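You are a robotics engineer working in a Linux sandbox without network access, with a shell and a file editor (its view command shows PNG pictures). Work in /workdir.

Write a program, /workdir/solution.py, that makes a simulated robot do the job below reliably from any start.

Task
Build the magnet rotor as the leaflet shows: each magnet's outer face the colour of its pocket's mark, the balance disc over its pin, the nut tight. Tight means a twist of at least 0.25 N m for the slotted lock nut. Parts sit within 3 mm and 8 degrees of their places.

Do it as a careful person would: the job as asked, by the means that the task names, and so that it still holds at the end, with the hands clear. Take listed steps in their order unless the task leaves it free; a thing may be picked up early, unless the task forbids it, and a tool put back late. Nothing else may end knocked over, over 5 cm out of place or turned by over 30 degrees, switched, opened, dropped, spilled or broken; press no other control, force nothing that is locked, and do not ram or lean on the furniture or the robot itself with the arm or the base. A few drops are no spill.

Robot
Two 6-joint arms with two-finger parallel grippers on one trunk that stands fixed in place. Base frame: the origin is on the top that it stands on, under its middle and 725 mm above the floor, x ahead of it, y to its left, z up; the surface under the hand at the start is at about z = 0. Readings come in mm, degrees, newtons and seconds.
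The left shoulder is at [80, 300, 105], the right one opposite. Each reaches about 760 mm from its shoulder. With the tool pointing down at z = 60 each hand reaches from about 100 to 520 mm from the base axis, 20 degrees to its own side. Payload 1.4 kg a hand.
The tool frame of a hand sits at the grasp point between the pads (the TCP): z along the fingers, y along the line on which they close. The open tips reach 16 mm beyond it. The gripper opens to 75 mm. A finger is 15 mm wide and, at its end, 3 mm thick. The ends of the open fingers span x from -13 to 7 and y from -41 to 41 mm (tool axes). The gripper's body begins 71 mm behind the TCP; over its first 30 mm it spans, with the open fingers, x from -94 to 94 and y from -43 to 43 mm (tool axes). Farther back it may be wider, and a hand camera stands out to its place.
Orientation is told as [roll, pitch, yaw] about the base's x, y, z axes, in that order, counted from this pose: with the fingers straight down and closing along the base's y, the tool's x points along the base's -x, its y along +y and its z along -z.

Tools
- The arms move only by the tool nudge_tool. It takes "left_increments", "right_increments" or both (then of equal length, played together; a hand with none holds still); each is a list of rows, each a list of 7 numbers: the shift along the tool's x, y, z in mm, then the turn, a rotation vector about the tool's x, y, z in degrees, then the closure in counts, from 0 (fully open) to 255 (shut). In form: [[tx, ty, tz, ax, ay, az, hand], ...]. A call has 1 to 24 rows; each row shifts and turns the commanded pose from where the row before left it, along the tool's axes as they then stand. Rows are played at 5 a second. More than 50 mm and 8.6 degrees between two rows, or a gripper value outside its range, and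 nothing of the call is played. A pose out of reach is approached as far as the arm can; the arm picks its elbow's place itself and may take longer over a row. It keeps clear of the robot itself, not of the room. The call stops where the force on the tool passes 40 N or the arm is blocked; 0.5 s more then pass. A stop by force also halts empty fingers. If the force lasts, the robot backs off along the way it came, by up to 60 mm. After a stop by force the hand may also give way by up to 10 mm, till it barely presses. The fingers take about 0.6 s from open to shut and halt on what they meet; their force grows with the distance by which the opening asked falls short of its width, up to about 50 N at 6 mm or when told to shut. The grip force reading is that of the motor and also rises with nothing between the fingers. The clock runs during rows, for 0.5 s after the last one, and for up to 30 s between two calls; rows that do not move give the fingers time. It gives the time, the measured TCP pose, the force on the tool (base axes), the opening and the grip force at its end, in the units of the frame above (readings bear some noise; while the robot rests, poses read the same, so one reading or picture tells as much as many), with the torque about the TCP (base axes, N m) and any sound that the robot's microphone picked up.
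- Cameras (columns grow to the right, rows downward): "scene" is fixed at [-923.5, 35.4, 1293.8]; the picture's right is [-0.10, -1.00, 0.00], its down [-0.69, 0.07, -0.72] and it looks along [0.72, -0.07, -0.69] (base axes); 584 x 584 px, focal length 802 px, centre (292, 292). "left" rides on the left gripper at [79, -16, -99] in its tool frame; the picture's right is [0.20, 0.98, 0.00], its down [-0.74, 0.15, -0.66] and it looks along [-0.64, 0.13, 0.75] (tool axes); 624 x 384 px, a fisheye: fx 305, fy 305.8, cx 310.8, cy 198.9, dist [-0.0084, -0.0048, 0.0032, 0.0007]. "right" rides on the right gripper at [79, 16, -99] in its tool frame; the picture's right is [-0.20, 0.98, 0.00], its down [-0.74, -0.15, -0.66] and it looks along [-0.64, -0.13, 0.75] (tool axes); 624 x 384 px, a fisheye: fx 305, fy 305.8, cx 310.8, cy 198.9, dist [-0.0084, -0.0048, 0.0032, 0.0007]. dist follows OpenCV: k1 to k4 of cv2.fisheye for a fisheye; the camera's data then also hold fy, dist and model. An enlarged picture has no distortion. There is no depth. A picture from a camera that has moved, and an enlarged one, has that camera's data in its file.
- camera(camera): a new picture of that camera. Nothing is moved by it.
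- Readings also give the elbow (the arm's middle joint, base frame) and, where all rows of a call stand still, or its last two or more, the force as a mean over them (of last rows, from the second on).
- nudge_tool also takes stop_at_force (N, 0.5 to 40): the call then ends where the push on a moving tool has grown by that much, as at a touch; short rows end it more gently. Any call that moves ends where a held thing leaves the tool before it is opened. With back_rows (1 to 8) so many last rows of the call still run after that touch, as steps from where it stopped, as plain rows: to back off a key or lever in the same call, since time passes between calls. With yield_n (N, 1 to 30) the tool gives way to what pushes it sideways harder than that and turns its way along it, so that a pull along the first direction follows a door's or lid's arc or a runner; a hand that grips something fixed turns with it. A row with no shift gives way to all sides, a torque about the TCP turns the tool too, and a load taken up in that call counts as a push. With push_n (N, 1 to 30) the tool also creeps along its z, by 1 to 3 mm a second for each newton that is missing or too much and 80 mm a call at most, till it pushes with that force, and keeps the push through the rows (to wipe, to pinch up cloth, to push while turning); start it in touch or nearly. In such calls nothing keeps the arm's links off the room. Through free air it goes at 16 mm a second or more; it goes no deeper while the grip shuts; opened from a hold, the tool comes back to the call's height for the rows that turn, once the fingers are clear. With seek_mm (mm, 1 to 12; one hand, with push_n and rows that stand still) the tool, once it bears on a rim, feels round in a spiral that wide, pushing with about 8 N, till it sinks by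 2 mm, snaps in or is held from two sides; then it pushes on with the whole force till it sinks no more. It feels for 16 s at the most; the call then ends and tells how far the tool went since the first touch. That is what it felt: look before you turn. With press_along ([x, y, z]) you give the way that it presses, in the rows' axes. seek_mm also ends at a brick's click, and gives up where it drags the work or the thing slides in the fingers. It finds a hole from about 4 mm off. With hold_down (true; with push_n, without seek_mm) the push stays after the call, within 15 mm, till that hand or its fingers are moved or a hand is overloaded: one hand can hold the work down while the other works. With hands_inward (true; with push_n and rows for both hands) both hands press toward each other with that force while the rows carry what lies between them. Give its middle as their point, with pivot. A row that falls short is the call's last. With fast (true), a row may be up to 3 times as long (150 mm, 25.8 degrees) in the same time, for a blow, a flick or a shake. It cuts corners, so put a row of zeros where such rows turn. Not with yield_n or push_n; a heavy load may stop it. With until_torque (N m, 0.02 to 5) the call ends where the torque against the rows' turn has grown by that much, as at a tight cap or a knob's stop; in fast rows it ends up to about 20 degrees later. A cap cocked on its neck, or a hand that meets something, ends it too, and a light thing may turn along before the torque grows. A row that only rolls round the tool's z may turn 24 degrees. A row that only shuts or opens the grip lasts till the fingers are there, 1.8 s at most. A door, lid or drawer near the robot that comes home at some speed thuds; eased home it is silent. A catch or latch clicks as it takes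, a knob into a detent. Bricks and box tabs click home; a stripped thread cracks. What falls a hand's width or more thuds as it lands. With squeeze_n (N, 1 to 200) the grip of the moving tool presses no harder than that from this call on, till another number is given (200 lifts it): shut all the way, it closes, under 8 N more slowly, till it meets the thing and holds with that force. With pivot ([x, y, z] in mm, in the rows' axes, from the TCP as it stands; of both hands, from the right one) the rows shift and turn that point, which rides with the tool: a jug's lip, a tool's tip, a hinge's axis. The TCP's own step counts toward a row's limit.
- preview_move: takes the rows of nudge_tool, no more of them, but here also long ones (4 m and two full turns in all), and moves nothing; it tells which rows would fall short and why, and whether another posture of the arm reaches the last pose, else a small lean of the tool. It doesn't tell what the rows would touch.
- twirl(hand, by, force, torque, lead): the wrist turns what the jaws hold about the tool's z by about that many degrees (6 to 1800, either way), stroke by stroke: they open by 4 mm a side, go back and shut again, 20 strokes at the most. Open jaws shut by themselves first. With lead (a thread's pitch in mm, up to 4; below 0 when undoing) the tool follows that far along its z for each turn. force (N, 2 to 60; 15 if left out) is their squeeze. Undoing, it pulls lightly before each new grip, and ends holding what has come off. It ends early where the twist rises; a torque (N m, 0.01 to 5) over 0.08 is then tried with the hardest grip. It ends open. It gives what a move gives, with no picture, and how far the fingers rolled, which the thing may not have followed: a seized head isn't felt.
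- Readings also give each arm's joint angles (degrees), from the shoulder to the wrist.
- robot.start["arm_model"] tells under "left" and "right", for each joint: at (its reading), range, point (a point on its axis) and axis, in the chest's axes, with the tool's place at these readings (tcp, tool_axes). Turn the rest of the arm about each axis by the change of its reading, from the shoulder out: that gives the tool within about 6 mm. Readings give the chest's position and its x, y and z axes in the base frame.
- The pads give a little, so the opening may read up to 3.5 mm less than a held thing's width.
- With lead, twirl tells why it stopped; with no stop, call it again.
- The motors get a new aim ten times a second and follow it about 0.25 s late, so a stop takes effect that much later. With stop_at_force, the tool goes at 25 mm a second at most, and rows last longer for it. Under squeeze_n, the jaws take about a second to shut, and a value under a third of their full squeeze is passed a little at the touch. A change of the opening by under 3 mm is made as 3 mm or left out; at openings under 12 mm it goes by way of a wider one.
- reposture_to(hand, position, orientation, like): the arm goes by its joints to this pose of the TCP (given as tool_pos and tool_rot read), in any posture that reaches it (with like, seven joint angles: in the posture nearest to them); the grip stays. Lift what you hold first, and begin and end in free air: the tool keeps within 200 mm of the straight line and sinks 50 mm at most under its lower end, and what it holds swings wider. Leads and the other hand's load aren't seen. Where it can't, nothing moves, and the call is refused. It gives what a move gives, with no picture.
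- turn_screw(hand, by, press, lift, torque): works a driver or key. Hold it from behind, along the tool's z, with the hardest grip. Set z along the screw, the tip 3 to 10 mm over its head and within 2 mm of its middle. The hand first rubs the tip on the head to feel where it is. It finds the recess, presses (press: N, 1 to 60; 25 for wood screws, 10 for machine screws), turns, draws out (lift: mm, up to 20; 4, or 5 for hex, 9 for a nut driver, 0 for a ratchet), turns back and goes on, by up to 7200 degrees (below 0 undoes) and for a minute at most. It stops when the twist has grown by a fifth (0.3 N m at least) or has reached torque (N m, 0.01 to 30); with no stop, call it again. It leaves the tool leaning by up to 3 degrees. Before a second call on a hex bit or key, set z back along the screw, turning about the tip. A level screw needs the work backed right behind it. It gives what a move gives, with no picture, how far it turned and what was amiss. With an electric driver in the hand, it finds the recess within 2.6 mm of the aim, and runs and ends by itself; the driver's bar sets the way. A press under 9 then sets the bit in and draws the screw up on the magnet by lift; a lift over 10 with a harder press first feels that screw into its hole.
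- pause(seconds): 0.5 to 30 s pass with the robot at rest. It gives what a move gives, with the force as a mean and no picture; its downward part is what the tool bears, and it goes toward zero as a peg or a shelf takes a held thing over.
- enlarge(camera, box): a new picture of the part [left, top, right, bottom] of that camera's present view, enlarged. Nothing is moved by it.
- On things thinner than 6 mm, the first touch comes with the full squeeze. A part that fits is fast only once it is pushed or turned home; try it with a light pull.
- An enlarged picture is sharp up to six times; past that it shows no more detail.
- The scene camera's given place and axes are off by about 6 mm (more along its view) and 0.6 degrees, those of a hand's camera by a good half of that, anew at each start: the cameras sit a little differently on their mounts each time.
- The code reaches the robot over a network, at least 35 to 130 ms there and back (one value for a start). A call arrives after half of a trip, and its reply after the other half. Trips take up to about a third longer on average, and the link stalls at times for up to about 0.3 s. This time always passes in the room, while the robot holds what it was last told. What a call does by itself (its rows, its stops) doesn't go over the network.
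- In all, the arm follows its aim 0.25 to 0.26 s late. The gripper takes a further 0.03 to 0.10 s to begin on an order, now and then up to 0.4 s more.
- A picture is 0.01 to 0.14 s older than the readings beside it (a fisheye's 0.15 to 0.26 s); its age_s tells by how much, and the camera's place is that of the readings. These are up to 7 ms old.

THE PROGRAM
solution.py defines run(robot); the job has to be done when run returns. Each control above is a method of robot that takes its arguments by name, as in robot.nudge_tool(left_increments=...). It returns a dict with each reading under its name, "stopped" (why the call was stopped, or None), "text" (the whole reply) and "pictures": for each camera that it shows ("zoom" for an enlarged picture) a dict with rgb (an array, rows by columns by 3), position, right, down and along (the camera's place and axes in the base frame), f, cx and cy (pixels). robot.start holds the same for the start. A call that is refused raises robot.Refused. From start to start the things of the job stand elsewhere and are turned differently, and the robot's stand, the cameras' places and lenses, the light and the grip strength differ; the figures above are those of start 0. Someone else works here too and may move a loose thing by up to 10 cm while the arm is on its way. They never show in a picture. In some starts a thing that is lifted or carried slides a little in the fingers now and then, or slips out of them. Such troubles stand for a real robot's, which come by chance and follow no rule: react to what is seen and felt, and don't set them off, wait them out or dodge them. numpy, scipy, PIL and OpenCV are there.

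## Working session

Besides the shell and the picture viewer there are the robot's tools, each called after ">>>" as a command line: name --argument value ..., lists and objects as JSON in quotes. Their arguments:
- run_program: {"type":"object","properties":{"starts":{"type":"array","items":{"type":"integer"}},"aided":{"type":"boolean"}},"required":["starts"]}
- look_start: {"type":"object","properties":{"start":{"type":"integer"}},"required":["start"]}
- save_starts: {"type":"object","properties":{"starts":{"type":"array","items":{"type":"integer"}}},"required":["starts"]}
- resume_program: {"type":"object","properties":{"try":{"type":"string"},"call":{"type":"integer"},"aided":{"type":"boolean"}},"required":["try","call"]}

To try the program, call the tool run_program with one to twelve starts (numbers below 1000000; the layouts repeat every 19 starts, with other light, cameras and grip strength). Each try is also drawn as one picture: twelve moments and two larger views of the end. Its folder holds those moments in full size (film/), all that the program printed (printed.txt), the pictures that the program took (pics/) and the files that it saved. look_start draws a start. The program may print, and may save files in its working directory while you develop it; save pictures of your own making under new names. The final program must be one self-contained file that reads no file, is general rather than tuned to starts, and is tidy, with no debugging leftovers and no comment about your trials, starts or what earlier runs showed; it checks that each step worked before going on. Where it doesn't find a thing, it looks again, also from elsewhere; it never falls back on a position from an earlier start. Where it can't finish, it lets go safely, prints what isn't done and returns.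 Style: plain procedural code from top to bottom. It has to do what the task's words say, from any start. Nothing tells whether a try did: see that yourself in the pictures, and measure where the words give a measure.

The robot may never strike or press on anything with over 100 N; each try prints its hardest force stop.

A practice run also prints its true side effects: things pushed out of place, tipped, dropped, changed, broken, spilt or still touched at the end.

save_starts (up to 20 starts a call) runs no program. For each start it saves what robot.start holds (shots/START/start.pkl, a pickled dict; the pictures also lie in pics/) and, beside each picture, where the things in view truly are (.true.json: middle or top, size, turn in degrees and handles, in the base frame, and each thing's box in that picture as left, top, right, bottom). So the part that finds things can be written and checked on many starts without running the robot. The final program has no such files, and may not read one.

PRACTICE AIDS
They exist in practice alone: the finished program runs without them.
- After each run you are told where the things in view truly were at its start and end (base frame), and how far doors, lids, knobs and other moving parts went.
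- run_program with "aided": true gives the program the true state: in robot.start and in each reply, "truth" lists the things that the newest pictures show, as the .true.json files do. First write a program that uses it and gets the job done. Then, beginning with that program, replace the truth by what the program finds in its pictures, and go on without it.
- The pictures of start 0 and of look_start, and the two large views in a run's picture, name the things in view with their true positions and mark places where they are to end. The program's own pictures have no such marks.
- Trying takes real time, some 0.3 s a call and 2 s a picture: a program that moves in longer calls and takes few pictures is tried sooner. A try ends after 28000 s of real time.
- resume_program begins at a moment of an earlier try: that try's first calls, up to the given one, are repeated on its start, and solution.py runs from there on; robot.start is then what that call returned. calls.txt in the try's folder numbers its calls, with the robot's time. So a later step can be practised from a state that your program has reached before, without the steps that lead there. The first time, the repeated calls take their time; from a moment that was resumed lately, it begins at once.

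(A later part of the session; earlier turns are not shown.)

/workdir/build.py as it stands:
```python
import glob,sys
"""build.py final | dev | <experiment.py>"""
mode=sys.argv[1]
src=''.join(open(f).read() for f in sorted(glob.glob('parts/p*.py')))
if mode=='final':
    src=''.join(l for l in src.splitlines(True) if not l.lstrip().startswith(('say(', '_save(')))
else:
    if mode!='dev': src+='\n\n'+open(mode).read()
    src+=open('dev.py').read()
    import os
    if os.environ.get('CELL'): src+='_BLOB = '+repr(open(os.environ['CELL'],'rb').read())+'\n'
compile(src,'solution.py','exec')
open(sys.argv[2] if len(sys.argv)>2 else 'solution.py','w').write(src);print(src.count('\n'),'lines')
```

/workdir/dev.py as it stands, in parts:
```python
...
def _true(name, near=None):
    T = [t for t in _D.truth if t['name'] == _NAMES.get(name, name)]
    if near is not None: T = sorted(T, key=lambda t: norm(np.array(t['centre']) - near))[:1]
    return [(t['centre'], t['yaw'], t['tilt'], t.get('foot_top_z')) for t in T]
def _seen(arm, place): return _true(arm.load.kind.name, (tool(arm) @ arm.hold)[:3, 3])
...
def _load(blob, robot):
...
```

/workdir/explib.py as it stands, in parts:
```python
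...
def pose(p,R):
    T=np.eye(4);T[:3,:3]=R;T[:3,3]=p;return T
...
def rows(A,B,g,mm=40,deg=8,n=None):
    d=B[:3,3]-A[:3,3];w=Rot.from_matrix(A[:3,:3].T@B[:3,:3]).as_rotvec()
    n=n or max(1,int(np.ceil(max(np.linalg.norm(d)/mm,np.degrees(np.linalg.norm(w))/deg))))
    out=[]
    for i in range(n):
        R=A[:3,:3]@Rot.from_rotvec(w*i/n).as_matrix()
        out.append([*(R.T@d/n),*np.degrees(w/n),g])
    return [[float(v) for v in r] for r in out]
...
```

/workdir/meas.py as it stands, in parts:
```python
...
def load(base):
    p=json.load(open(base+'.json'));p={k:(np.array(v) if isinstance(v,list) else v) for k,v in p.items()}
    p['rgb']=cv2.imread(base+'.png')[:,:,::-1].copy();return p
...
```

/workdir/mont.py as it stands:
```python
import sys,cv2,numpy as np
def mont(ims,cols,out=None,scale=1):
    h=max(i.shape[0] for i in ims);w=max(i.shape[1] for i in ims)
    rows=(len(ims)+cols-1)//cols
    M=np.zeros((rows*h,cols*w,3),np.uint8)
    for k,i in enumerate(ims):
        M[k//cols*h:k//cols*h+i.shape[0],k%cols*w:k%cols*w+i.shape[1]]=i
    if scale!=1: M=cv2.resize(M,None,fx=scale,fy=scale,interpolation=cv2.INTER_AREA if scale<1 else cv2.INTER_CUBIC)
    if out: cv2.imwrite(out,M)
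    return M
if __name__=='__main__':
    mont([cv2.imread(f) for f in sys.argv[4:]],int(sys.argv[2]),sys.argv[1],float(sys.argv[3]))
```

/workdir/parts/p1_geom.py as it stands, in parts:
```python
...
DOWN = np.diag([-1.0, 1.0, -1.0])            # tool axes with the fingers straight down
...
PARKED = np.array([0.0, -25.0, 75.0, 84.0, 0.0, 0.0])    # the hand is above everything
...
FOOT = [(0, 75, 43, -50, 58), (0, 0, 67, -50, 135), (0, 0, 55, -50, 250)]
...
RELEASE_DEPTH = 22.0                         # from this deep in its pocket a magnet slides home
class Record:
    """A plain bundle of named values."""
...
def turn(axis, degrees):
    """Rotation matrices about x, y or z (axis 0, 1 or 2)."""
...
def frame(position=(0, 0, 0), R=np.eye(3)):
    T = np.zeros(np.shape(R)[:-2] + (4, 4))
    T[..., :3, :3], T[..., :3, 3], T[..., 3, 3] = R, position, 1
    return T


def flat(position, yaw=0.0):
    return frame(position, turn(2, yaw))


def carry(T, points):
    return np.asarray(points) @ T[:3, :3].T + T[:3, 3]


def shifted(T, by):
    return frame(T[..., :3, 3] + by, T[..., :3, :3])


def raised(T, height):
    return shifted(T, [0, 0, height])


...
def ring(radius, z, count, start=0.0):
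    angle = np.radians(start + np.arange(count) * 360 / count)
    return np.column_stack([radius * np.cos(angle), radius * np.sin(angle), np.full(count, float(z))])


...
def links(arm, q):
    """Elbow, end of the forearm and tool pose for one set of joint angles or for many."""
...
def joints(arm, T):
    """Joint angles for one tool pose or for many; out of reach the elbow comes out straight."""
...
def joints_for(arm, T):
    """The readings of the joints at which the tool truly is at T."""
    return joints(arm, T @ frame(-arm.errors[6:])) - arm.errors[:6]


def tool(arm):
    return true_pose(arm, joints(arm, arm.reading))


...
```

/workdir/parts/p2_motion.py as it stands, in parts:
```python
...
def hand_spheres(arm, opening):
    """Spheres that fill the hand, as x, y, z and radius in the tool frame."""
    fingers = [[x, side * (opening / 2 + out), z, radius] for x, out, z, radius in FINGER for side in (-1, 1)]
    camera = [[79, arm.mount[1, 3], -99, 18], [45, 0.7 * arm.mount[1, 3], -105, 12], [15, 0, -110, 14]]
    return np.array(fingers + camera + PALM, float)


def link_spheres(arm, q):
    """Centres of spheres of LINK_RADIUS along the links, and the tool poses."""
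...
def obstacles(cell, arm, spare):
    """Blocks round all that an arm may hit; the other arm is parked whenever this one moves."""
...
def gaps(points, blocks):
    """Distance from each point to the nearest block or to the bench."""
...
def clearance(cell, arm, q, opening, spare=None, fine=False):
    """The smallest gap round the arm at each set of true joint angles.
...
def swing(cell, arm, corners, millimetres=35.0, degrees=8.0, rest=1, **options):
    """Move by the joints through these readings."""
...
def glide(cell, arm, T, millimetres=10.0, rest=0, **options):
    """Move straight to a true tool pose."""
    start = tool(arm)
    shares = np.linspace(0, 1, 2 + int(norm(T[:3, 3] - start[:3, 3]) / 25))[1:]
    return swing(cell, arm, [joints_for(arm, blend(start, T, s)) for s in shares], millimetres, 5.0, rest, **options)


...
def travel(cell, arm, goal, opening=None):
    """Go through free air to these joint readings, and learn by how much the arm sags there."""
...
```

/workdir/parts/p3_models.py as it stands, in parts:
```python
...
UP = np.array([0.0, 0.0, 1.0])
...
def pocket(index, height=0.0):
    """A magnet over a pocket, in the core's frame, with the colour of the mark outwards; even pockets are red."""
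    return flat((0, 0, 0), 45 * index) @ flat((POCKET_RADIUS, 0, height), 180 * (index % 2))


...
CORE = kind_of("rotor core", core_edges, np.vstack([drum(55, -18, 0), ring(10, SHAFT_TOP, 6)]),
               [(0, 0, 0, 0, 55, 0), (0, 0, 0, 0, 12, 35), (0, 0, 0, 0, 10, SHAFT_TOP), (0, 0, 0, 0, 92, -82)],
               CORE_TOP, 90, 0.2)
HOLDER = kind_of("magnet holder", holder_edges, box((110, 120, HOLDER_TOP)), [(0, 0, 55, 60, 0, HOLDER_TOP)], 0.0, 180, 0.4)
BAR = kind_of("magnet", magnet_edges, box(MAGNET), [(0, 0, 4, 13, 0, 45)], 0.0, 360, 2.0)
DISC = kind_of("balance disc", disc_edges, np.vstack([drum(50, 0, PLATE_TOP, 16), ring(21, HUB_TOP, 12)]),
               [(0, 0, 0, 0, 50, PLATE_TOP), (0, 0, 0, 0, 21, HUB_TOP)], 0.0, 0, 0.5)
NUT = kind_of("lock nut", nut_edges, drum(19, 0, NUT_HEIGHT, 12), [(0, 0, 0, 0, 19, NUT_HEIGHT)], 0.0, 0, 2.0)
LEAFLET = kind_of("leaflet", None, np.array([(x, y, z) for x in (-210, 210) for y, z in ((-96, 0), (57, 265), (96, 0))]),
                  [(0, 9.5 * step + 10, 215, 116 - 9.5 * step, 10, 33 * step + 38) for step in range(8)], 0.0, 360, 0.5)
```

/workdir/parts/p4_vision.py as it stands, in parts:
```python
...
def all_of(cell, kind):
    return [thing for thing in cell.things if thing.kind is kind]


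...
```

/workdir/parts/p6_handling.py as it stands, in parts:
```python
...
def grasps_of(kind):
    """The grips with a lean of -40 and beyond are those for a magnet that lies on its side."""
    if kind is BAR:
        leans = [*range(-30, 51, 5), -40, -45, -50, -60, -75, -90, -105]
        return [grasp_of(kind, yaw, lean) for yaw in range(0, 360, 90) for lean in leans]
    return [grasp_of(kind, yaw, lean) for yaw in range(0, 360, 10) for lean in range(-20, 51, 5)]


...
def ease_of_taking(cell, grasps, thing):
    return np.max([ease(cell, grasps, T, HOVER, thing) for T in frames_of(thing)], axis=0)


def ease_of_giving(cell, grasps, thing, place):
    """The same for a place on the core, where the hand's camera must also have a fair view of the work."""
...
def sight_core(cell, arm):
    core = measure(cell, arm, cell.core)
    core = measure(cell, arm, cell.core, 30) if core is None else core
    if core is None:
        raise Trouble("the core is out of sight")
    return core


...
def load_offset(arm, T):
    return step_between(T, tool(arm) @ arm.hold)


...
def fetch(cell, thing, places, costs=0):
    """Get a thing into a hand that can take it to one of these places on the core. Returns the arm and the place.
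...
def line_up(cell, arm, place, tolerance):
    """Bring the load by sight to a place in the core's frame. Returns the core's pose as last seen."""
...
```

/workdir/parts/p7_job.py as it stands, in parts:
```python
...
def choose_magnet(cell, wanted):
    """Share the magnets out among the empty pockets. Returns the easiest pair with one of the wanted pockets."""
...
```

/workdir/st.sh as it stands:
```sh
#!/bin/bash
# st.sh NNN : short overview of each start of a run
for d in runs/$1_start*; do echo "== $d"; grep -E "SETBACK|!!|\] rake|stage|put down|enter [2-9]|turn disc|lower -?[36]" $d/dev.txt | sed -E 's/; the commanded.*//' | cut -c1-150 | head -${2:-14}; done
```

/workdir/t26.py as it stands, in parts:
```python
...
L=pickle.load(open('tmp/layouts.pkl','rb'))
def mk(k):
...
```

```bash
cd /workdir; grep -vE "\] (spot|slots|pin|float|pockets|hole) " runs/028_start50/dev.txt | sed -n '/pairs/,$p' | cut -c1-190 | head -42
```

```text
[51 115] pairs [(0, 4, 48), (1, 1, 41), (2, 2, 46), (3, 7, 28), (4, 5, 41), (5, 3, 48), (6, 6, 41), (7, 0, 42)]
[51 115] fetch 31.00 28.00 28.00
[51 115] pick magnet right [358.3 -93.4   4.5] lean 10 width 26.00
[52 122] travel right [ 36.4  20.4  86.6  75.6   9.7 104.5] [ 3.6  2.1 -1.5  1.3 -0.2  0.1] [-4.1 -2.8  1.2 -2.1  3.4  2.6]
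[53 122] fit 53 q 0.88 n 203 [-0.6  0.3  1.7 -0.5 -0.6 -0.1]
[56 127] grip [ 0.2 -0.9 -1.   0.2  0.2 -0. ] width 25.20
[59 134] !! nudge_tool stopped in row 5 (right hand): the held thing left the tool; the commanded pose is now the measured one ['stopped in row 5 (right hand): the held thing left the tool; 
[59 134] SETBACK the magnet slipped out of the fingers
[61 139] travel right [27.2 -6.6 93.3 70.   5.1 12.4] [-0.9 -0.8  0.5 -0.4 -1.  -1.9] [ 0.6  1.2 -0.2 -1.8  3.4  2.6]
[63 139] fit 54 q 0.91 n 273 [ 0.1  0.8  0.7 -0.1 -0.1  0.2]
[64 139] fit 55 q 0.90 n 136 [19.5 13.5 -6.5 -0.3 -0.5 -0.4]
[64 139] identify magnet 0.90 [332.1 -73.2  23.5] [ 1.  0. -0.] [([327.0, -72.0, 27.0], 141.0, 0, [5.0, 50.0])]
[64 139] pairs [(0, 6, 43), (1, 0, 42), (2, 7, 30), (3, 5, 43), (4, 3, 48), (5, 1, 44), (6, 4, 50), (7, 2, 69)]
[64 139] fetch 26.48 26.50 17.50
[64 139] pick magnet right [371.  -95.9  23.1] lean -45 width 26.00
[65 150] travel right [ 53.1  13.5 103.7  57.4 -44.2 -80.3] [ 1.7  0.7  2.  -2.1 -1.8 -0.9] [ 0.6  1.2 -0.2 -1.8  3.4  0.4]
[66 150] fit 56 q 0.23 n 123 [-1.4  1.7 -1.1  2.3 -0.1 -6.8]
[67 150] fit 57 q 0.16 n 123 [ 3.1  1.7  4.7  0.6 -0.  -5.4]
[67 150] SETBACK the magnet is not where it was
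[69 158] travel right [29.9 -6.  92.8 69.7  3.9  9.9] [-3.7 -2.1  0.6  0.1  1.   1.9] [ 1.3  1.2  4.  -5.8  0.4  0.4]
[71 158] fit 58 q 0.92 n 277 [ 0.5  0.3  0.4 -0.  -0.1  0.1]
[72 158] fit 59 q 0.85 n 136 [21.4 14.4 -7.8 -0.5 -0.3 -1.1]
[72 158] identify magnet 0.85 [330.5 -73.3  25.4] [ 1.  0. -0.] [([327.0, -72.0, 27.0], 141.0, 0, [5.0, 50.0])]
[72 158] pairs [(0, 1, 45), (1, 5, 46), (2, 4, 52), (3, 7, 31), (4, 3, 52), (5, 6, 45), (6, 0, 45), (7, 2, 69)]
[72 158] fetch 30.65 26.50 17.50
[72 158] pick magnet right [369.3 -96.1  25.2] lean -40 width 26.00
[73 167] travel right [ 55.7  14.5 104.   58.7 -49.7 -83.6] [ 4.1  1.7  0.6 -0.1 -1.1 -2.3] [-3.5 -2.8  4.  -5.8  0.4  2.6]
[74 167] fit 60 q 0.17 n 122 [ 0.1  1.4  3.  -0.4 -0.  -2.4]
[75 167] fit 61 q 0.20 n 122 [ 1.6  2.5  1.6  2.8 -0.3 -6.8]
[75 167] SETBACK the magnet is not where it was
[77 174] travel right [30.1 -6.4 93.1 69.7  3.9  9.8] [-1.1 -0.5 -0.3  0.8  0.2  1.1] [ 2.  -0.9  4.  -5.8  0.4 -0.9]
[79 174] fit 62 q 0.88 n 275 [ 0.5 -0.   0.4 -0.  -0.1  0. ]
[80 174] fit 63 q 0.87 n 136 [20.8 13.4 -7.6 -0.2 -0.6 -0.6]
[80 174] identify magnet 0.87 [331.2 -72.5  24.8] [ 1.  0. -0.] [([327.0, -72.0, 27.0], 141.0, 0, [5.0, 50.0])]
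[80 174] pairs [(0, 6, 46), (1, 0, 46), (2, 4, 51), (3, 7, 36), (4, 3, 54), (5, 1, 47), (6, 5, 45), (7, 2, 68)]
[80 174] fetch 30.76 26.50 17.50
[80 174] pick magnet right [370.1 -95.2  24.3] lean -45 width 26.00
[81 183] travel right [ 53.2  13.5 103.4  57.9 -44.2 -80.3] [-0.5  0.2  1.5 -1.5 -0.8  0.9] [ 2.  -0.9  4.  -5.8  0.4 -0.9]
[82 183] fit 64 q 0.28 n 122 [ 1.5  0.9  4.3  1.4 -0.2 -3. ]
[83 183] fit 65 q 0.17 n 122 [ 2.5  1.4  5.1  0.5 -0.2 -5.4]
[83 183] SETBACK the magnet is not where it was
[85 191] travel right [30.1 -6.1 92.9 69.7  3.9  9.7] [-1.2 -1.1  0.2 -0.3  0.4  1. ] [ 2.  -0.9  5.3 -6.6  0.4 -0.9]
```

```bash
cd /workdir && grep -vE "\] (spot|fit|slots|pin|float|pockets|hole) " runs/028_start44/dev.txt | tail -32 | cut -c1-170; ls runs/028_start44/cell*
```

```text
[356 524]   seen [-1.9 -0.7 -1.  -0.3  1.5  0.1] [([342.0, -195.0, 121.0], -180.0, 2, [99.0, 144.0])]
[358 526] line up [-3.7 -1.8 -1.1 -0.6  1.7 -0. ] [ 0.  -0.3  0.3 -0.1 -0.1 -0. ] [([343.0, -195.0, 125.0], -180.0, 2, [102.0, 147.0])]
[366 534] line up [ 0.1 -0.4 -0.1 -0.1 -0.1  0.1] [ 0.1 -0.4  0.3 -0.2 -0.2 -0.1] [([340.0, -196.0, 125.0], -180.0, 0, [103.0, 148.0])]
[367 536] enter 1 [1.1 0.4 0. ] [  0.5   2.5 -14.3   0.4   0.3  -0.2]
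[368 536]   seen [  0.4   2.3 -14.9   0.5   0.2  -0. ] [([341.0, -198.0, 107.0], -180.0, 0, [85.0, 130.0])]
[369 539] deep 7 [-0.   1.5 -1.7  0.3 -0.1 -0.1]
[373 543] released [([341.0, -198.0, 76.0], 180.0, 0, [54.0, 99.0])]
[373 543] fetch 28.00 26.50 24.18
[373 543] pick balance disc right [137.9 171.6   0. ] lean 10 width 42.00
[373 543] SETBACK the right arm finds no clear way
[374 547] fetch 28.00 26.50 24.18
[374 547] pick balance disc right [137.9 171.6   0. ] lean 15 width 42.00
[374 547] SETBACK the right arm finds no clear way
[374 547] fetch 28.00 26.50 24.18
[374 547] pick balance disc right [137.9 171.6   0. ] lean 10 width 42.00
[374 547] SETBACK the right arm finds no clear way
[374 547] fetch 28.00 26.50 24.18
[374 547] pick balance disc right [137.9 171.6   0. ] lean 15 width 42.00
[374 547] SETBACK the right arm finds no clear way
[374 547] fetch 28.00 26.50 24.18
[374 547] pick balance disc right [137.9 171.6   0. ] lean 15 width 42.00
[374 547] SETBACK the right arm finds no clear way
[374 547] fetch 28.00 26.50 24.18
[374 547] pick balance disc right [137.9 171.6   0. ] lean 15 width 42.00
[374 547] SETBACK the right arm finds no clear way
[374 547] fetch 28.00 26.50 24.18
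[374 547] pick balance disc right [137.9 171.6   0. ] lean 10 width 42.00
[374 547] SETBACK the right arm finds no clear way
[374 547] fetch 28.00 26.50 24.18
[374 547] pick balance disc right [137.9 171.6   0. ] lean 15 width 42.00
[374 547] SETBACK the right arm finds no clear way
[375 561] travel right [  0. -25.  75.  84.   0.   0.] [ 0.9 -1.3 -0.9  1.9 -0.3 -2.9] [-2.4 -4.8  9.9 -9.5 -1.9 -1.1]
runs/028_start44/cell113.pkl
runs/028_start44/cell146.pkl
runs/028_start44/cell200.pkl
runs/028_start44/cell226.pkl
runs/028_start44/cell263.pkl
runs/028_start44/cell322.pkl
runs/028_start44/cell373.pkl
runs/028_start44/cell375.pkl
runs/028_start44/cell42.pkl
runs/028_start44/cell48.pkl
runs/028_start44/cell73.pkl
```

```bash
cd /workdir && python mont.py tmp/m.png 4 0.5 runs/028_start50/fit055.jpg runs/028_start50/fit056.jpg runs/028_start50/fit057.jpg runs/028_start50/fit060.jpg
```

```text
(no output)
```

View /workdir/tmp/m.png

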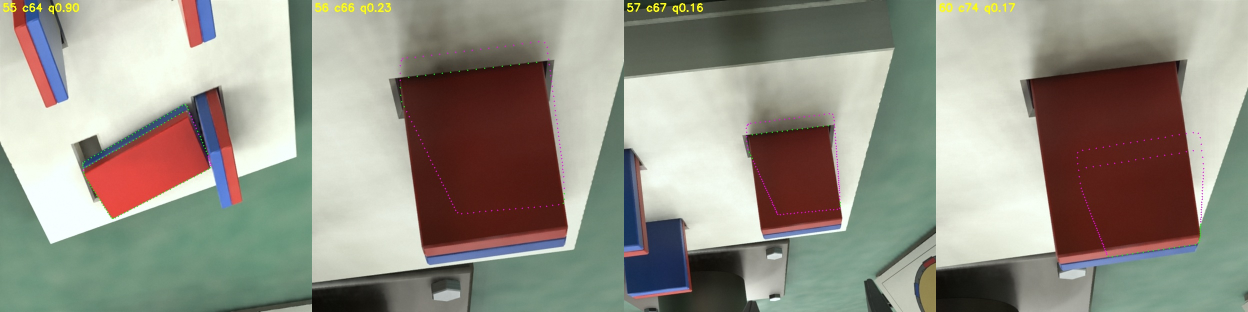

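```bash
cd /workdir && cat >> off.py <<'E'
_KINDS = dict(CORE=CORE, HOLDER=HOLDER, BAR=BAR, DISC=DISC, NUT=NUT, LEAFLET=LEAFLET)
def load_cell(path):
    def un(o, memo):
        if isinstance(o, tuple) and len(o) == 2 and isinstance(o[0], str) and o[0] == '@': return None if o[1] == 'robot' else _KINDS[o[1]]
        if isinstance(o, dict) and '@' in o:
            if id(o) not in memo:
                memo[id(o)] = r = Record(); vars(r).update({k: un(v, memo) for k, v in o.items() if k != '@'})
            return memo[id(o)]
        if isinstance(o, list): return [un(v, memo) for v in o]
        return o
    c=un(pickle.load(open(path,'rb')), {});vars(c).setdefault('tried',[]);return c
def why(cell,arm,q,opening,spare=None):
    blocks=obstacles(cell,arm,spare);centres,TT=link_spheres(arm,q[None])
    sp=hand_spheres(arm,opening);pts=np.vstack([carry(TT[0],sp[:,:3]),centres[0]]);rad=np.r_[sp[:,3],[48]*9]
    out=[]
    for b in blocks+[[*arm.foot[:2], 0, *size] for size in FOOT]:
        g=gaps(pts+[0,0,1000],[[*b[:6],b[6]+1000,b[7]+1000]])-rad
        if list(b[:2])==list(arm.foot[:2]): g=g[:len(sp)]
        out.append((round(float(g.min()),1),int(g.argmin()),np.array(b,float).round().astype(int).tolist()))
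    return sorted(out)[0]
E
cat > t33.py <<'E'
from off import *
cell=load_cell('runs/028_start44/cell373.pkl');arm=cell.arms[1];th=all_of(cell,DISC)[0]
g=grasps_of(DISC);take=ease_of_taking(cell,g,th)
offsets = np.arange(-180, 180, 30);give=np.array([ease_of_giving(cell,g,th,flat((0,0,0),cell.pin+o)) for o in offsets])
d=np.minimum(take,give);s=np.where(d>7,d+20-(9*(offsets!=0)+abs(offsets)/30)[:,None,None],0);n,side,i=np.unravel_index(s.argmax(),s.shape)
goal=joints_for(arm,raised(th.pose@g[i].pose,45));start=joints(arm,arm.reading);print(start,goal)
for sh in (0,.2,.4,.7,1):
    c=[q+sh*np.r_[0,(PARKED-q)[1:5],0] for q in (start,goal)]+[goal]
    path=np.vstack([np.linspace(a,b,30) for a,b in zip([start]+c,c)]);gap=clearance(cell,arm,path+arm.errors[:6],56);k=gap.argmin()
    print(sh,k,path[k].round(),why(cell,arm,path[k]+arm.errors[:6],56))
E
python t33.py; ./st.sh 028 12 | grep -v "!! nudge_tool stopped in row [0-9]* (.* hand): the held" | grep -A14 -E "start(62|55|49)" | cut -c1-130
```

```text
[ 9.51  1.44 99.03 73.49 30.71 75.5 ] [ 77.62  52.61  40.02  83.1   -7.75 -69.45]
0 53 [ 64.  42.  52.  81.   0. -39.] (-53.1, 30, [474, 35, -36, 215, 68, 10, -50, 203])
0.2 72 [ 78.  44.  44.  83.  -7. -69.] (-21.6, 48, [154, 300, 0, 0, 0, 70, 312, 452])
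0.4 81 [ 78.  44.  44.  83.  -7. -69.] (-21.5, 48, [154, 300, 0, 0, 0, 70, 312, 452])
0.7 63 [ 78.   4.  62.  84.  -3. -69.] (-61.9, 32, [0, 0, 0, 0, 0, 46, -50, 900])
1 71 [ 78.   4.  62.  84.  -3. -69.] (-60.1, 32, [0, 0, 0, 0, 0, 46, -50, 900])
== runs/028_start49
[123 213] SETBACK the magnet sits badly in the fingers
[128 225] put down [-2.6 -1.6  0.2 -0.2  0.4  0.3] [([190.0, -138.0, 22.0], 45.0, 1, [0.0, 45.0])]
[378 582] turn disc 29.82 0 -29.82 270 410 354.91
== runs/028_start50
[59 134] SETBACK the magnet slipped out of the fingers
[67 150] SETBACK the magnet is not where it was
[75 167] SETBACK the magnet is not where it was
[83 183] SETBACK the magnet is not where it was
[91 200] SETBACK the magnet is not where it was
[99 217] SETBACK the magnet is not where it was
[107 234] SETBACK the magnet is not where it was
[115 251] SETBACK the magnet is not where it was
== runs/028_start51
== runs/028_start54
--
== runs/028_start55
[239 354] enter 2 [ 1.6 -2.   0. ] [ 1.4 -0.3 -2.2  0.7  0.2 -0.2]
[270 386] enter 3 [ 0.2 -1.1  0. ] [ -0.5  -1.2 -10.9  -0.   -0.1   0.1]
[361 508] SETBACK the magnet sticks in its pocket
[367 525] put down [-7.4  0.5  8.9  0.1  2.9 -0.2] [([194.0, 123.0, 22.0], -179.0, 5, [0.0, 45.0])]
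[511 737] turn disc 0.01 270 -90.01 220 360 335.00
[532 766] SETBACK the left arm finds no clear way
[533 770] SETBACK the left arm finds no clear way
[683 1047] SETBACK the fingers did not close on the lock nut
== runs/028_start62
[276 394] enter 2 [ 1.7 -2.   0. ] [ 0.4 -0.5  0.   1.2  0.4  0.1]
[290 411] enter 3 [ 0.8 -1.5  0. ] [ 0.1 -0.9  0.   1.   0.3  0.2]
[313 439] enter 4 [ 0.1 -0.1  0. ] [-2.5  9.7  0.3  2.4  0.6 -0.3]
[324 451] enter 5 [ 0.6 -2.   0. ] [-2.2  6.1  0.9  2.2  0.8 -0. ]
[352 480] enter 6 [ 1.9 -2.   0. ] [ 0.3 -0.7  0.5  1.3  0.7  0.1]
[369 500] enter 7 [ 0.9 -0.3  0. ] [ 0.1 -0.7 -0.   0.8  0.5  0.1]
[371 504] SETBACK the magnet does not go in
[376 514] put down [ 0.  -0.5  2.5 -0.1  0.1  0.2] [([404.0, -63.0, 22.0], -134.0, 0, [0.0, 45.0])]
[459 611] enter 2 [0.7 0.7 0. ] [-0.4 10.3  0.   2.2  0.4 -0.1]
[469 623] enter 3 [ 0.5 -2.   0. ] [ 0.3 -0.4 -1.3  0.9  0.5 -0.1]
[476 630] enter 4 [ 0.7 -1.4  0. ] [ 0.2 -0.1 -1.   1.1  0.6 -0.1]
[480 638] enter 5 [ 0.1 -0.1  0. ] [-1.2 -0.6 -1.2  0.7  0.4 -0.1]
```

```bash
cd /workdir && awk '/^\[(23[0-9]|2[4-9][0-9]|3[0-2][0-9]) /' runs/028_start62/dev.txt | grep -vE "\] (spot|slots|pin|pockets|hole|fit) " | sed -E 's/ +/ /g; s/\[\(\[/(/; s/, \[[0-9., ]*\]\)\]//' | cut -c1-170 | head -60
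```

```text
[231 342] grip [-0.1 0.3 -1.7 0. 0.2 0.1] width 7.20
[232 344] float [ 1.2 -0.1 -1.6 0.1 0.5 0.2] [ 0.2 -1.1 5.1 -8.5 2.3 0.4] [0 0 1 1 0 0]
[233 349] travel right [ 20.4 2.5 93.2 56.7 -9.5 -17.5] [-0. 0.3 1.5 -2.3 -1. 0. ] [ 1.8 2.1 -8. 4.9 1.7 -2. ]
[234 349] line up [-1.7 -3.7 24.4 -0.7 -0.1 0.3] [-0.1 -0.6 -0.4 -0.3 0.1 0.3] (402.0, -188.0, 147.0], -89.0, 1
[235 351] float [ 0.8 -0.1 1.1 0.1 0.5 0.2] [ 0.8 -3.6 2.2 -3.4 -1.1 2.1] [0 0 1 1 0 0]
[240 355] line up [ 0. -0.2 -0.3 0.1 -0.2 -0.2] [-0.2 -0.7 -0.5 -0.3 0.2 0.1] (405.0, -190.0, 123.0], -90.0, 0
[241 358] enter 0 [0. 0. 0.] [-0.7 -0.8 -0.4 0.9 0.6 0.2]
[242 358] seen [-1.4 -1.1 0.4 1. 0.3 0.3] (404.0, -189.0, 120.0], -89.0, 1
[244 360] line up [-3.7 -2.3 0.9 0.9 0.7 0.8] [-0.1 -0.7 -0.5 -0.3 0.1 0.1] (403.0, -187.0, 124.0], -89.0, 1
[245 362] float [-0.3 0.8 -0.3 -0.1 -0.1 0.1] [-1. 0.3 0.2 0.6 -0. 1.6] [0 1 1 1 0 0]
[247 364] line up [-0.8 0.2 0.1 -0.2 0.1 -0.1] [-0.1 -0.7 -0.5 -0.3 0.2 0.1] (406.0, -190.0, 123.0], -90.0, 1
[254 370] line up [ 0.6 0.2 0.5 -0. 0.1 -0.2] [-0.1 -0.6 -0.4 -0.3 0.2 0.1] (406.0, -191.0, 124.0], -90.0, 0
[255 372] enter 1 [0.8 0.7 0. ] [-3.1 8. 0.9 1.9 0.9 0.2]
[256 372] seen [-2.3 8.2 1.2 1.9 0.8 0.1] (413.0, -188.0, 121.0], -90.0, 2
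[258 375] line up [-5.1 9.2 0.2 1.6 0.9 0.5] [-0.1 -0.7 -0.4 -0.3 0.1 0.1] (412.0, -187.0, 124.0], -89.0, 1
[259 377] float [-0.9 0.3 0.1 0.2 0. 0.1] [-1. -3. 4.1 -2.3 2.6 1.6] [0 0 0 1 0 0]
[266 383] line up [-1.8 -0.6 -0.2 -0.4 0.3 0.2] [-0.1 -0.8 -0.5 -0.4 0.1 0.1] (403.0, -190.0, 123.0], -89.0, 1
[272 389] line up [-0.8 0.5 0.3 0. 0.2 -0.1] [-0.1 -0.7 -0.4 -0.3 0.2 0.1] (404.0, -191.0, 124.0], -90.0, 0
[275 392] line up [-0.1 -0.2 0. -0.1 -0. 0.1] [-0.1 -0.7 -0.5 -0.3 0.2 0.2] (403.0, -191.0, 123.0], -90.0, 1
[276 394] enter 2 [ 1.7 -2. 0. ] [ 0.4 -0.5 0. 1.2 0.4 0.1]
[277 394] seen [ 0.6 -0.6 0.9 1.2 0.5 0.2] (404.0, -191.0, 121.0], -89.0, 1
[279 398] line up [-0.1 1.2 2.2 1.3 0.5 0.2] [-0.1 -0.7 -0.4 -0.3 0.2 0.1] (405.0, -191.0, 125.0], -89.0, 1
[282 402] line up [ 1. 0.5 0.7 0. -0.2 -0.1] [-0.1 -0.6 -0.4 -0.3 0.2 0.1] (404.0, -192.0, 124.0], -90.0, 1
[289 409] line up [ 0.5 0.4 0.4 0. -0.2 0. ] [-0.1 -0.7 -0.4 -0.3 0.2 0.1] (404.0, -191.0, 124.0], -90.0, 1
[290 411] enter 3 [ 0.8 -1.5 0. ] [ 0.1 -0.9 0. 1. 0.3 0.2]
[291 411] seen [ 0.4 -0.8 0.7 1.1 0.3 0.2] (404.0, -190.0, 120.0], -89.0, 1
[293 414] line up [ 0.2 -0.8 3. 1.1 0.2 0.2] [-0.1 -0.7 -0.5 -0.3 0.1 0.1] (404.0, -190.0, 126.0], -89.0, 1
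[294 417] float [-0.4 0.6 -0.2 0.1 0.2 0.1] [-1. -2.6 4.2 -3.5 1. 2.4] [0 1 1 1 0 0]
[301 423] line up [ 1.1 0.7 3.4 0.5 -0.4 -0.1] [-0.1 -0.7 -0.4 -0.3 0.1 0.1] (406.0, -191.0, 127.0], -90.0, 1
[302 425] float [ 1.1 2.5 0.3 -0.7 0.2 0. ] [-1.1 0.1 -1.6 1.5 -6.4 1.1] [0 0 0 0 0 0]
[303 427] float [ 0.1 0.8 0.8 -0.2 0.4 -0.1] [ 0.5 -3.9 3.6 -2.8 -3.5 -0.7] [0 0 0 0 1 0]
[306 428] line up [-0.8 -0.2 -0.5 -0.3 -0.1 0.1] [-0.1 -0.7 -0.5 -0.3 0.1 0.1] (405.0, -189.0, 123.0], -90.0, 1
[312 434] line up [-0.2 -0.4 -0.5 -0.2 0.1 -0.1] [-0.1 -0.7 -0.5 -0.3 0.1 0.1] (405.0, -190.0, 123.0], -90.0, 1
[313 439] enter 4 [ 0.1 -0.1 0. ] [-2.5 9.7 0.3 2.4 0.6 -0.3]
[314 439] seen [-2. 10.7 1.3 2.6 0.5 -0.4] (415.0, -188.0, 121.0], -90.0, 2
[316 442] line up [-2.5 12.8 0.4 2.3 0.4 -0.4] [-0. -0.4 -0.3 -0.2 0. 0.3] (415.0, -188.0, 124.0], -90.0, 2
[317 444] float [-0.5 2.8 -0.8 -0.6 0.4 0.1] [-0.9 -3.6 6.6 -4.9 -6.7 2.1] [0 0 0 1 0 0]
[318 445] float [-1.8 1.4 0.8 -0.3 -0.2 0. ] [-0.2 -2.5 2.3 3.1 -1.9 -0.2] [0 0 1 0 1 0]
[323 449] line up [-0.2 0.1 -0.1 -0.1 0.2 -0. ] [-0.1 -0.7 -0.4 -0.3 0.1 0.1] (403.0, -190.0, 123.0], -90.0, 0
[324 451] enter 5 [ 0.6 -2. 0. ] [-2.2 6.1 0.9 2.2 0.8 -0. ]
[325 451] seen [-2. 6.5 1.4 2.4 0.7 0.1] (411.0, -188.0, 121.0], -90.0, 2
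[327 454] line up [-4.2 11.3 4.7 3.1 0.8 0.1] [-0. -0.4 -0.2 -0.2 0. 0.3] (413.0, -188.0, 128.0], -90.0, 3
[328 456] float [-1.6 2.7 0.1 -0.6 0.1 -0.1] [-0.9 -4.4 6.4 -1.5 -5.2 -0.6] [0 1 1 1 0 0]
[329 457] float [-0.2 0.7 1.3 -0.1 0.1 -0.1] [-0.4 -3. 1.1 1. -0.7 -0.8] [0 0 1 0 0 0]
```

```bash
cd /workdir && cat > e11.py <<'E'
def run(robot):
    def pose(r):
        roll, pitch, yaw = r["right_tool_rot"]
        return frame(r["right_tool_pos"], turn(2, yaw) @ turn(1, pitch) @ turn(0, roll) @ DOWN)
    r = robot.pause(seconds=0.5); T = pose(r)
    robot.camera(camera='right'); print('before', T[:3, 3], _true('magnet', T[:3, 3]))
    r = robot.nudge_tool(right_increments=[[0, 0, 0, 0, 0, 0, 255]] * 5, push_n=5, seek_mm=3, press_along=(-T[2, :3]).tolist())
    print(r['time'], [l for l in r['text'].split('\n') if not l.startswith(('time', 'left_', 'right_', 'chest'))], r['right_force'])
    T = pose(r); robot.camera(camera='right'); print('after', T[:3, 3], _true('magnet', T[:3, 3]))
E
python build.py e11.py
```

```text
1988 lines
```

>>> resume_program --try "028_start62" --call 254 --aided true

```text
start 62: the program ran to its end; ended at 389 s after 4 calls; force stops 0; side effects: pm magnet5 is still touched; picture: runs/029_start62/film.png
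truly, at the start (base frame, mm): rotor magnet middle [203.0, -150.0, 27.0], turned -12.0 degrees; rotor magnet middle [216.0, -87.0, 27.0], turned 168.0 degrees; rotor magnet middle [250.0, -159.0, 27.0], turned -12.0 degrees; rotor magnet middle [263.0, -97.0, 27.0], turned -12.0 degrees; rotor magnet middle [534.0, -299.0, 27.0], turned 115.0 degrees; rotor magnet middle [592.0, -272.0, 27.0], turned -65.0 degrees; rotor magnet middle [554.0, -342.0, 27.0], turned -65.0 degrees; rotor magnet middle [612.0, -315.0, 27.0], turned 115.0 degrees; balance disc middle [148.0, 63.0, 9.0], turned 82.0 degrees; slotted lock nut middle [504.0, -403.0, 7.0], turned 71.0 degrees; leaflet middle [539.0, 49.0, 133.0], turned -44.0 degrees; rotor core middle [403.0, -233.0, 84.0], turned -45.0 degrees; magnet holder middle [233.0, -123.0, 10.0], turned -12.0 degrees
truly, at the end (base frame, mm): rotor magnet middle [434.0, -202.0, 76.0], turned 45.0 degrees; rotor magnet middle [372.0, -264.0, 76.0], turned -135.0 degrees; rotor magnet middle [359.0, -233.0, 76.0], turned 0.0 degrees; rotor magnet middle [372.0, -202.0, 76.0], turned 136.0 degrees; rotor magnet middle [534.0, -299.0, 27.0], turned 115.0 degrees; rotor magnet middle [413.0, -189.0, 121.0], turned -89.0 degrees; rotor magnet middle [434.0, -264.0, 76.0], turned -44.0 degrees; rotor magnet middle [612.0, -315.0, 27.0], turned 115.0 degrees; balance disc middle [148.0, 63.0, 9.0], turned 82.0 degrees; slotted lock nut middle [504.0, -403.0, 7.0], turned 71.0 degrees; rotor core middle [403.0, -233.0, 84.0], turned -45.0 degrees; magnet holder middle [233.0, -123.0, 10.0], turned -12.0 degrees; magnet holder middle [573.0, -307.0, 10.0], turned -65.0 degrees; leaflet middle [539.0, 49.0, 133.0], turned -44.0 degrees
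before [ 400.5 -191.7  146.9] [([406.0, -191.0, 124.0], -90.0, 0, [101.0, 146.0])]
388.5 ["right joints allow a turn about the tool's z of: [100.0, -140.0]", 'the right tool went since the first touch: [0.4, -0.3, -1.1]'] [1.3, 1.9, 9.7]
after [ 404.8 -191.4  142. ] [([413.0, -189.0, 121.0], -89.0, 6, [97.0, 145.0])]
```

```bash
cd /workdir && cat > t34.py <<'E'
from t26 import *
import re,collections
cell=mk(0)
def jac(arm,q,point=(0,0,0)):
    T=links(arm,q)[2];cols=[]
    for e in np.eye(6):
        U=links(arm,q+.01*e)[2];cols.append(np.r_[(carry(U,point)-carry(T,point))/1000,Rotation.from_matrix(U[:3,:3]@T[:3,:3].T).as_rotvec()]/np.radians(.01))
    return np.array(cols).T
if __name__=='__main__':
  X=[];Y=[];rows=[]
  for run in sorted(glob.glob('runs/02[68]_*')):
    log,fits,moves=pickle.load(open(run+'/dev.pkl','rb'))[:3];L={l[0]:l[3] for l in log};M={m[0]:m for m in moves}
    for m in moves[::3]:
        if m[7]<1 or m[0] not in L: continue
        arm=cell.arms[m[1]=='right'];r=L[m[0]]
        X.append(np.radians(m[5]-m[6]));Y.append(-jac(arm,m[6]).T@np.r_[r[m[1]+'_force'],r[m[1]+'_moment']])
    last=None
    for l in open(run+'/dev.txt'):
        n=[float(x) for x in re.findall(r'-?\d+\.?\d*',l)]
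        if 'line up' in l: last=n[2:8]
        if '] enter' in l: cur=(int(n[0]),int(n[2]),n[3:5])
        if ' seen ' in l and M[cur[0]][8]=='magnet':
            m=M[cur[0]];arm=cell.arms[m[1]=='right'];T=links(arm,m[6])[2]
            rows.append((run[-2:],cur[1],np.degrees(np.arccos(-T[2,2])),n[4]<-6,last[0],last[1],n[2],n[3],n[4],L[cur[0]][m[1]+'_width']))
  X,Y=np.array(X),np.array(Y)
  print('K',[(round(np.polyfit(X[:,j],Y[:,j],1)[0],1),round(np.corrcoef(X[:,j],Y[:,j])[0,1],2)) for j in range(6)])
  first=[r for r in rows if r[1]==0]
  for lo,hi in ((0,7),(7,13),(13,18),(18,23),(23,28),(28,60)):
    s=[r for r in first if lo<=r[2]<hi];print(lo,hi,len(s),sum(r[3] for r in s))
  print('wide',[(len(s),sum(r[3] for r in s)) for s in ([r for r in first if r[9]>15],[r for r in first if r[9]<15])])
  for r in first:
    if not r[3]: print(r[0],*[round(float(x),1) for x in r[2:3]+r[4:]])
E
python t34.py
```

```text
K [(np.float64(20.1), np.float64(0.34)), (np.float64(19.9), np.float64(0.29)), (np.float64(59.4), np.float64(0.66)), (np.float64(-17.4), np.float64(-0.26)), (np.float64(4.0), np.float64(0.26)), (np.float64(7.3), np.float64(0.57))]
0 7 1 1
7 13 26 23
13 18 19 17
18 23 12 10
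23 28 4 3
28 60 29 17
wide [(54, 46), (37, 25)]
10 8.9 0.1 -0.5 0.1 -0.5 3.9 24.9
10 38.6 -1.1 -0.5 -1.7 -5.8 -0.0 7.3
18 18.4 -0.1 0.1 -1.1 -1.2 0.8 25.2
18 36.4 -0.6 0.1 0.7 -0.8 -0.7 7.2
18 15.3 2.9 0.4 1.2 1.9 -0.2 25.2
t3 35.3 -0.1 -0.4 0.7 0.5 -1.7 7.3
t3 33.6 -0.3 0.0 -1.2 -0.8 1.1 7.3
t3 33.9 -0.2 0.4 3.1 2.7 0.1 7.3
40 8.7 1.0 -0.0 0.5 -0.0 2.5 25.2
44 14.7 -0.2 0.0 -2.3 0.6 0.3 25.2
44 32.1 -0.4 -0.8 1.5 -5.0 -0.4 7.2
44 32.0 -0.5 -0.1 -1.9 -0.7 -1.0 7.2
54 35.1 -0.3 0.2 1.3 2.5 0.3 7.2
55 9.3 -0.8 0.2 -2.1 -1.5 -0.6 25.2
55 38.8 -0.1 -0.5 -1.3 -0.5 -1.7 7.2
55 26.0 -0.7 -0.1 1.5 3.0 0.4 25.2
62 30.0 0.0 -0.2 -1.4 -1.1 0.4 7.2
62 29.6 0.2 0.8 -0.8 -0.4 -0.5 7.2
62 30.2 -1.7 -1.2 -0.7 0.8 2.1 7.2
62 19.8 0.3 -0.4 0.5 -2.3 -0.7 25.2
```

```bash
cd /workdir && cat > t35.py <<'E'
from t34 import *
X=[];Y=[];G=[]
for run in sorted(glob.glob('runs/02[0168]_*')):
    if not os.path.exists(run+'/dev.pkl'): continue
    log,fits,moves=pickle.load(open(run+'/dev.pkl','rb'))[:3]
    for m in moves:
        if m[7]<1 or len(m[4])<6: continue
        arm=cell.arms[m[1]=='right']
        if m[8]=='balance disc' and links(arm,m[6])[2][2,3]>160:
            sgn=np.sign(m[4][-1]-m[4][-3])
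            X.append(jac(arm,m[6],(0,0,18)).T@[0,0,-1,0,0,0]);Y.append(m[6]-m[5]);G.append(sgn)
X,Y,G=map(np.array,(X,Y,G));print(len(X))
for j in range(1,5):
    A=np.c_[X[:,j],G[:,j]];c=np.linalg.lstsq(A,Y[:,j],rcond=None)[0];print(j,c,np.std(Y[:,j]-A@c),'lever',X[:,j].mean(),X[:,j].std(),'K if 4.4N',4.4/np.radians(c[0]))
arm=cell.arms[1];q=np.array([20.4,5,97,50,-9.5,-17.5])
for k4 in (10,20,40):
    J=jac(arm,q,(0,0,45))[:3];C=J@np.diag(1/np.array([80,80,80,k4,10,10.]))@J.T*1000;print(k4,C[:,2],C[0,0],C[1,1])
E
python t35.py
```

```text
28
1 [ 3.15 -0.63] 0.2987005856602535 lever 0.29623790253351145 0.04143798400270063 K if 4.4N 80.14394824444133
2 [ 2.41 -0.34] 0.45800202177980415 lever 0.27548824964728935 0.013531483888224283 K if 4.4N 104.5571269878927
3 [22.6 -0.4] 0.32981801738890215 lever 0.03061936417343623 0.013606058328498448 K if 4.4N 11.155259861189363
4 [27.68 -0.27] 0.23335756852078599 lever -0.0018730177997595143 0.0374757053061688 K if 4.4N 9.106112540771676
10 [3.65 0.93 4.22] 7.787718420546238 6.984235874581973
20 [2.43 0.47 3.75] 4.562223127041615 6.538126876282005
40 [1.81 0.24 3.52] 2.949475480289304 6.315072377132022
```

```bash
cd /workdir && ls runs/028_start62/cell*; cat > e12.py <<'E'
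STIFFNESS = np.array([80.0, 80.0, 80.0, 10.0, 10.0, 10.0])
def lead_for(arm, q, force):
    T = links(arm, q + 0.01 * np.vstack([np.zeros(6), np.eye(6)]))[2] @ arm.hold
    levers = (T[1:, :3, 3] - T[0, :3, 3]) / np.radians(0.01) / 1000
    return np.degrees(levers @ force / STIFFNESS)
def feel(cell, arm, T, force, radius, turns=2):
    n = 8 * turns
    way = ring(1, 0, 8)[np.arange(n) % 8] * np.linspace(radius / 3, radius, n)[:, None]
    q = joints_for(arm, np.array([shifted(T, p) for p in np.vstack([np.zeros(3), way, np.zeros(3)])]))
    swing(cell, arm, q + lead_for(arm, q[0], -force * UP), 30, rest=1)
def run(robot):
    cell = _load(_BLOB, robot)
    magnet, index = choose_magnet(cell, (1, 3, 5, 7))
    arm, place = fetch(cell, magnet, [pocket(index, -RELEASE_DEPTH)])
    mouth = pocket(index)
    travel(cell, arm, joints_for(arm, cell.core.pose @ raised(mouth, 30) @ inv(arm.hold)))
    rng = np.random.default_rng(1)
    for trial in range(12):
        aim = np.r_[rng.normal(0, 0.8, 2), 0]
        for name in 'ABCD':
            core = line_up(cell, arm, mouth @ frame(aim + 3.5 * UP), 0.9)
            T = core @ mouth @ frame(aim) @ inv(arm.hold)
            glide(cell, arm, raised(T, -dict(A=12, B=6, C=4, D=4)[name]), 3.5, rest=1)
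            first = load_offset(arm, core @ mouth)
            if name != 'A' and first[2] > -3.5:
                feel(cell, arm, T, *dict(B=(2, 4), C=(3, 5), D=(1.5, 3, 3))[name])
            core = sight_core(cell, arm); off = load_offset(arm, core @ mouth)
            print(name, aim[:2], first[:3], off[:3], 'IN' if _seen(arm, 0)[0][0][2] < 119 else '--', _seen(arm, 0)[0][0])
            glide(cell, arm, raised(tool(arm), 5 - off[2]), 4, rest=1)
E
CELL=runs/028_start62/cell223.pkl python build.py e12.py
```

```text
runs/028_start62/cell118.pkl
runs/028_start62/cell162.pkl
runs/028_start62/cell189.pkl
runs/028_start62/cell219.pkl
runs/028_start62/cell40.pkl
runs/028_start62/cell46.pkl
runs/028_start62/cell570.pkl
runs/028_start62/cell612.pkl
runs/028_start62/cell669.pkl
runs/028_start62/cell700.pkl
runs/028_start62/cell76.pkl
runs/028_start62/cell863.pkl
runs/028_start62/cell866.pklTraceback (most recent call last):
  File "/workdir/build.py", line 11, in <module>
    if os.environ.get('CELL'): src+='_BLOB = '+repr(open(os.environ['CELL'],'rb').read())+'\n'
                                                    ~~~~^^^^^^^^^^^^^^^^^^^^^^^^^
FileNotFoundError: [Errno 2] No such file or directory: 'runs/028_start62/cell223.pkl'
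```

```bash
cd /workdir && CELL=runs/028_start62/cell219.pkl python build.py e12.py
```

```text
2009 lines
```

>>> resume_program --try "028_start62" --call 219 --aided true

```text
start 62: the program ran to its end; ended at 1370 s after 762 calls; force stops 0; side effects: pm magnet5 is still touched; picture: runs/030_start62/film.png
truly, at the start (base frame, mm): rotor magnet middle [203.0, -150.0, 27.0], turned -12.0 degrees; rotor magnet middle [216.0, -87.0, 27.0], turned 168.0 degrees; rotor magnet middle [250.0, -159.0, 27.0], turned -12.0 degrees; rotor magnet middle [263.0, -97.0, 27.0], turned -12.0 degrees; rotor magnet middle [534.0, -299.0, 27.0], turned 115.0 degrees; rotor magnet middle [592.0, -272.0, 27.0], turned -65.0 degrees; rotor magnet middle [554.0, -342.0, 27.0], turned -65.0 degrees; rotor magnet middle [612.0, -315.0, 27.0], turned 115.0 degrees; balance disc middle [148.0, 63.0, 9.0], turned 82.0 degrees; slotted lock nut middle [504.0, -403.0, 7.0], turned 71.0 degrees; leaflet middle [539.0, 49.0, 133.0], turned -44.0 degrees; rotor core middle [403.0, -233.0, 84.0], turned -45.0 degrees; magnet holder middle [233.0, -123.0, 10.0], turned -12.0 degrees
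truly, at the end (base frame, mm): rotor magnet middle [434.0, -202.0, 76.0], turned 45.0 degrees; rotor magnet middle [372.0, -264.0, 76.0], turned -135.0 degrees; rotor magnet middle [359.0, -233.0, 76.0], turned 0.0 degrees; rotor magnet middle [372.0, -202.0, 76.0], turned 136.0 degrees; rotor magnet middle [534.0, -299.0, 27.0], turned 115.0 degrees; rotor magnet middle [405.0, -192.0, 122.0], turned -90.0 degrees; rotor magnet middle [434.0, -264.0, 76.0], turned -44.0 degrees; rotor magnet middle [612.0, -315.0, 27.0], turned 115.0 degrees; balance disc middle [148.0, 63.0, 9.0], turned 82.0 degrees; slotted lock nut middle [504.0, -403.0, 7.0], turned 71.0 degrees; rotor core middle [403.0, -233.0, 84.0], turned -45.0 degrees; magnet holder middle [233.0, -123.0, 10.0], turned -12.0 degrees; magnet holder middle [573.0, -307.0, 10.0], turned -65.0 degrees; leaflet middle [539.0, 49.0, 133.0], turned -44.0 degrees
[406.0, -190.0, 121.0]
C [-0.4  0.5] [-2.6  4.   0.7] [-1.8  1.2  1.5] -- [406.0, -188.0, 121.0]
D [-0.4  0.5] [-0.8  4.   0.7] [0.6 1.  1.2] -- [406.0, -191.0, 121.0]
A [0.3 0.2] [-2.7  7.1  0.5] [-2.   7.9  1.1] -- [412.0, -188.0, 121.0]
B [0.3 0.2] [-0.5  4.1  0.8] [-0.1 -1.5 -4.2] IN [403.0, -190.0, 115.0]
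C [0.3 0.2] [-0.2  2.5  0.7] [-0.1 -1.4 -7.3] IN [403.0, -190.0, 112.0]
D [0.3 0.2] [-0.4  2.5  1. ] [1.3 1.9 1.4] -- [406.0, -191.0, 121.0]
A [0.  0.4] [-2.1  8.   0.4] [-2.   8.7  1.1] -- [412.0, -188.0, 121.0]
B [0.  0.4] [-1.6  6.8  0.6] [-2.2  1.9  1.4] -- [406.0, -188.0, 121.0]
C [0.  0.4] [-1.8  4.3  1. ] [-2.3  2.5  1.2] -- [407.0, -188.0, 121.0]
D [0.  0.4] [-0.7  3.8  1. ] [-1.5  1.8  1.5] -- [406.0, -188.0, 121.0]
A [-0.6 -0.1] [-2.1  7.1  0.1] [-1.9  7.7  1. ] -- [411.0, -188.0, 121.0]
B [-0.6 -0.1] [-2.2  3.5  0.5] [-0.1 -1.5 -2. ] IN [403.0, -190.0, 118.0]
C [-0.6 -0.1] [-0.1 -1.  -5.5] [-0.1 -0.7 -4.8] IN [403.0, -190.0, 115.0]
D [-0.6 -0.1] [-0.2 -1.3 -0.7] [-0.1 -1.5 -5.2] IN [403.0, -190.0, 115.0]
A [-0.4  0.5] [-1.3  6.3  0.9] [-0.8  6.   0.8] -- [410.0, -189.0, 121.0]
B [-0.4  0.5] [-2.1  4.   0.5] [-0.7  1.8  1.1] -- [406.0, -189.0, 121.0]
C [-0.4  0.5] [-1.2  4.7  0.4] [-0.5  2.8  1.2] -- [407.0, -190.0, 121.0]
D [-0.4  0.5] [-0.9  4.5  0.1] [0.5 2.4 1. ] -- [407.0, -190.0, 121.0]
A [ 0.  -0.2] [-1.5  5.1  0.1] [-1.2  5.8  1. ] -- [409.0, -189.0, 121.0]
B [ 0.  -0.2] [ 0.3 -0.6 -0.5] [-0.1 -1.5 -6.4] IN [403.0, -190.0, 113.0]
C [ 0.  -0.2] [-0.9 -1.6 -6. ] [-0.6 -0.8 -5.8] IN [403.0, -189.0, 114.0]
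D [ 0.  -0.2] [-2.3 -0.8 -0.1] [-0.1 -1.5 -5.9] IN [403.0, -190.0, 114.0]
A [-0.6 -0.2] [-1.8  4.5  0.3] [-1.7  5.2  1.2] -- [408.0, -188.0, 121.0]
B [-0.6 -0.2] [-0.5 -1.5 -3.5] [-0.1 -1.6 -4.7] IN [403.0, -190.0, 115.0]
C [-0.6 -0.2] [-0.5 -1.2 -0.8] [-0.  -1.6 -7.1] IN [403.0, -190.0, 113.0]
D [-0.6 -0.2] [-0.1 -1.  -0.3] [-0.1 -1.6 -4. ] IN [403.0, -190.0, 116.0]
A [ 0.  -0.2] [  0.7  -1.6 -12.3] [ -0.1  -0.9 -12. ] IN [403.0, -190.0, 108.0]
B [ 0.  -0.2] [ 0.1 -0.9 -0.3] [-0.1 -1.6 -5.8] IN [403.0, -190.0, 114.0]
C [ 0.  -0.2] [2.2 1.9 1.1] [ 2.3 -0.9  1.2] -- [404.0, -192.0, 121.0]
D [ 0.  -0.2] [ 0.4 -1.  -0.3] [-0.2 -1.5 -3.6] IN [403.0, -190.0, 116.0]
A [1.  0.8] [-1.9  5.7  0.2] [-1.2  6.2  0.9] -- [410.0, -189.0, 121.0]
B [1.  0.8] [ 1.5 -0.5  1.4] [ 2.1 -0.1  2. ] -- [405.0, -192.0, 122.0]
C [1.  0.8] [0.  4.  1.3] [0.6 0.8 1.6] -- [406.0, -191.0, 121.0]
D [1.  0.8] [-1.2  3.8  1. ] [1.  1.4 1.6] -- [406.0, -191.0, 121.0]
```

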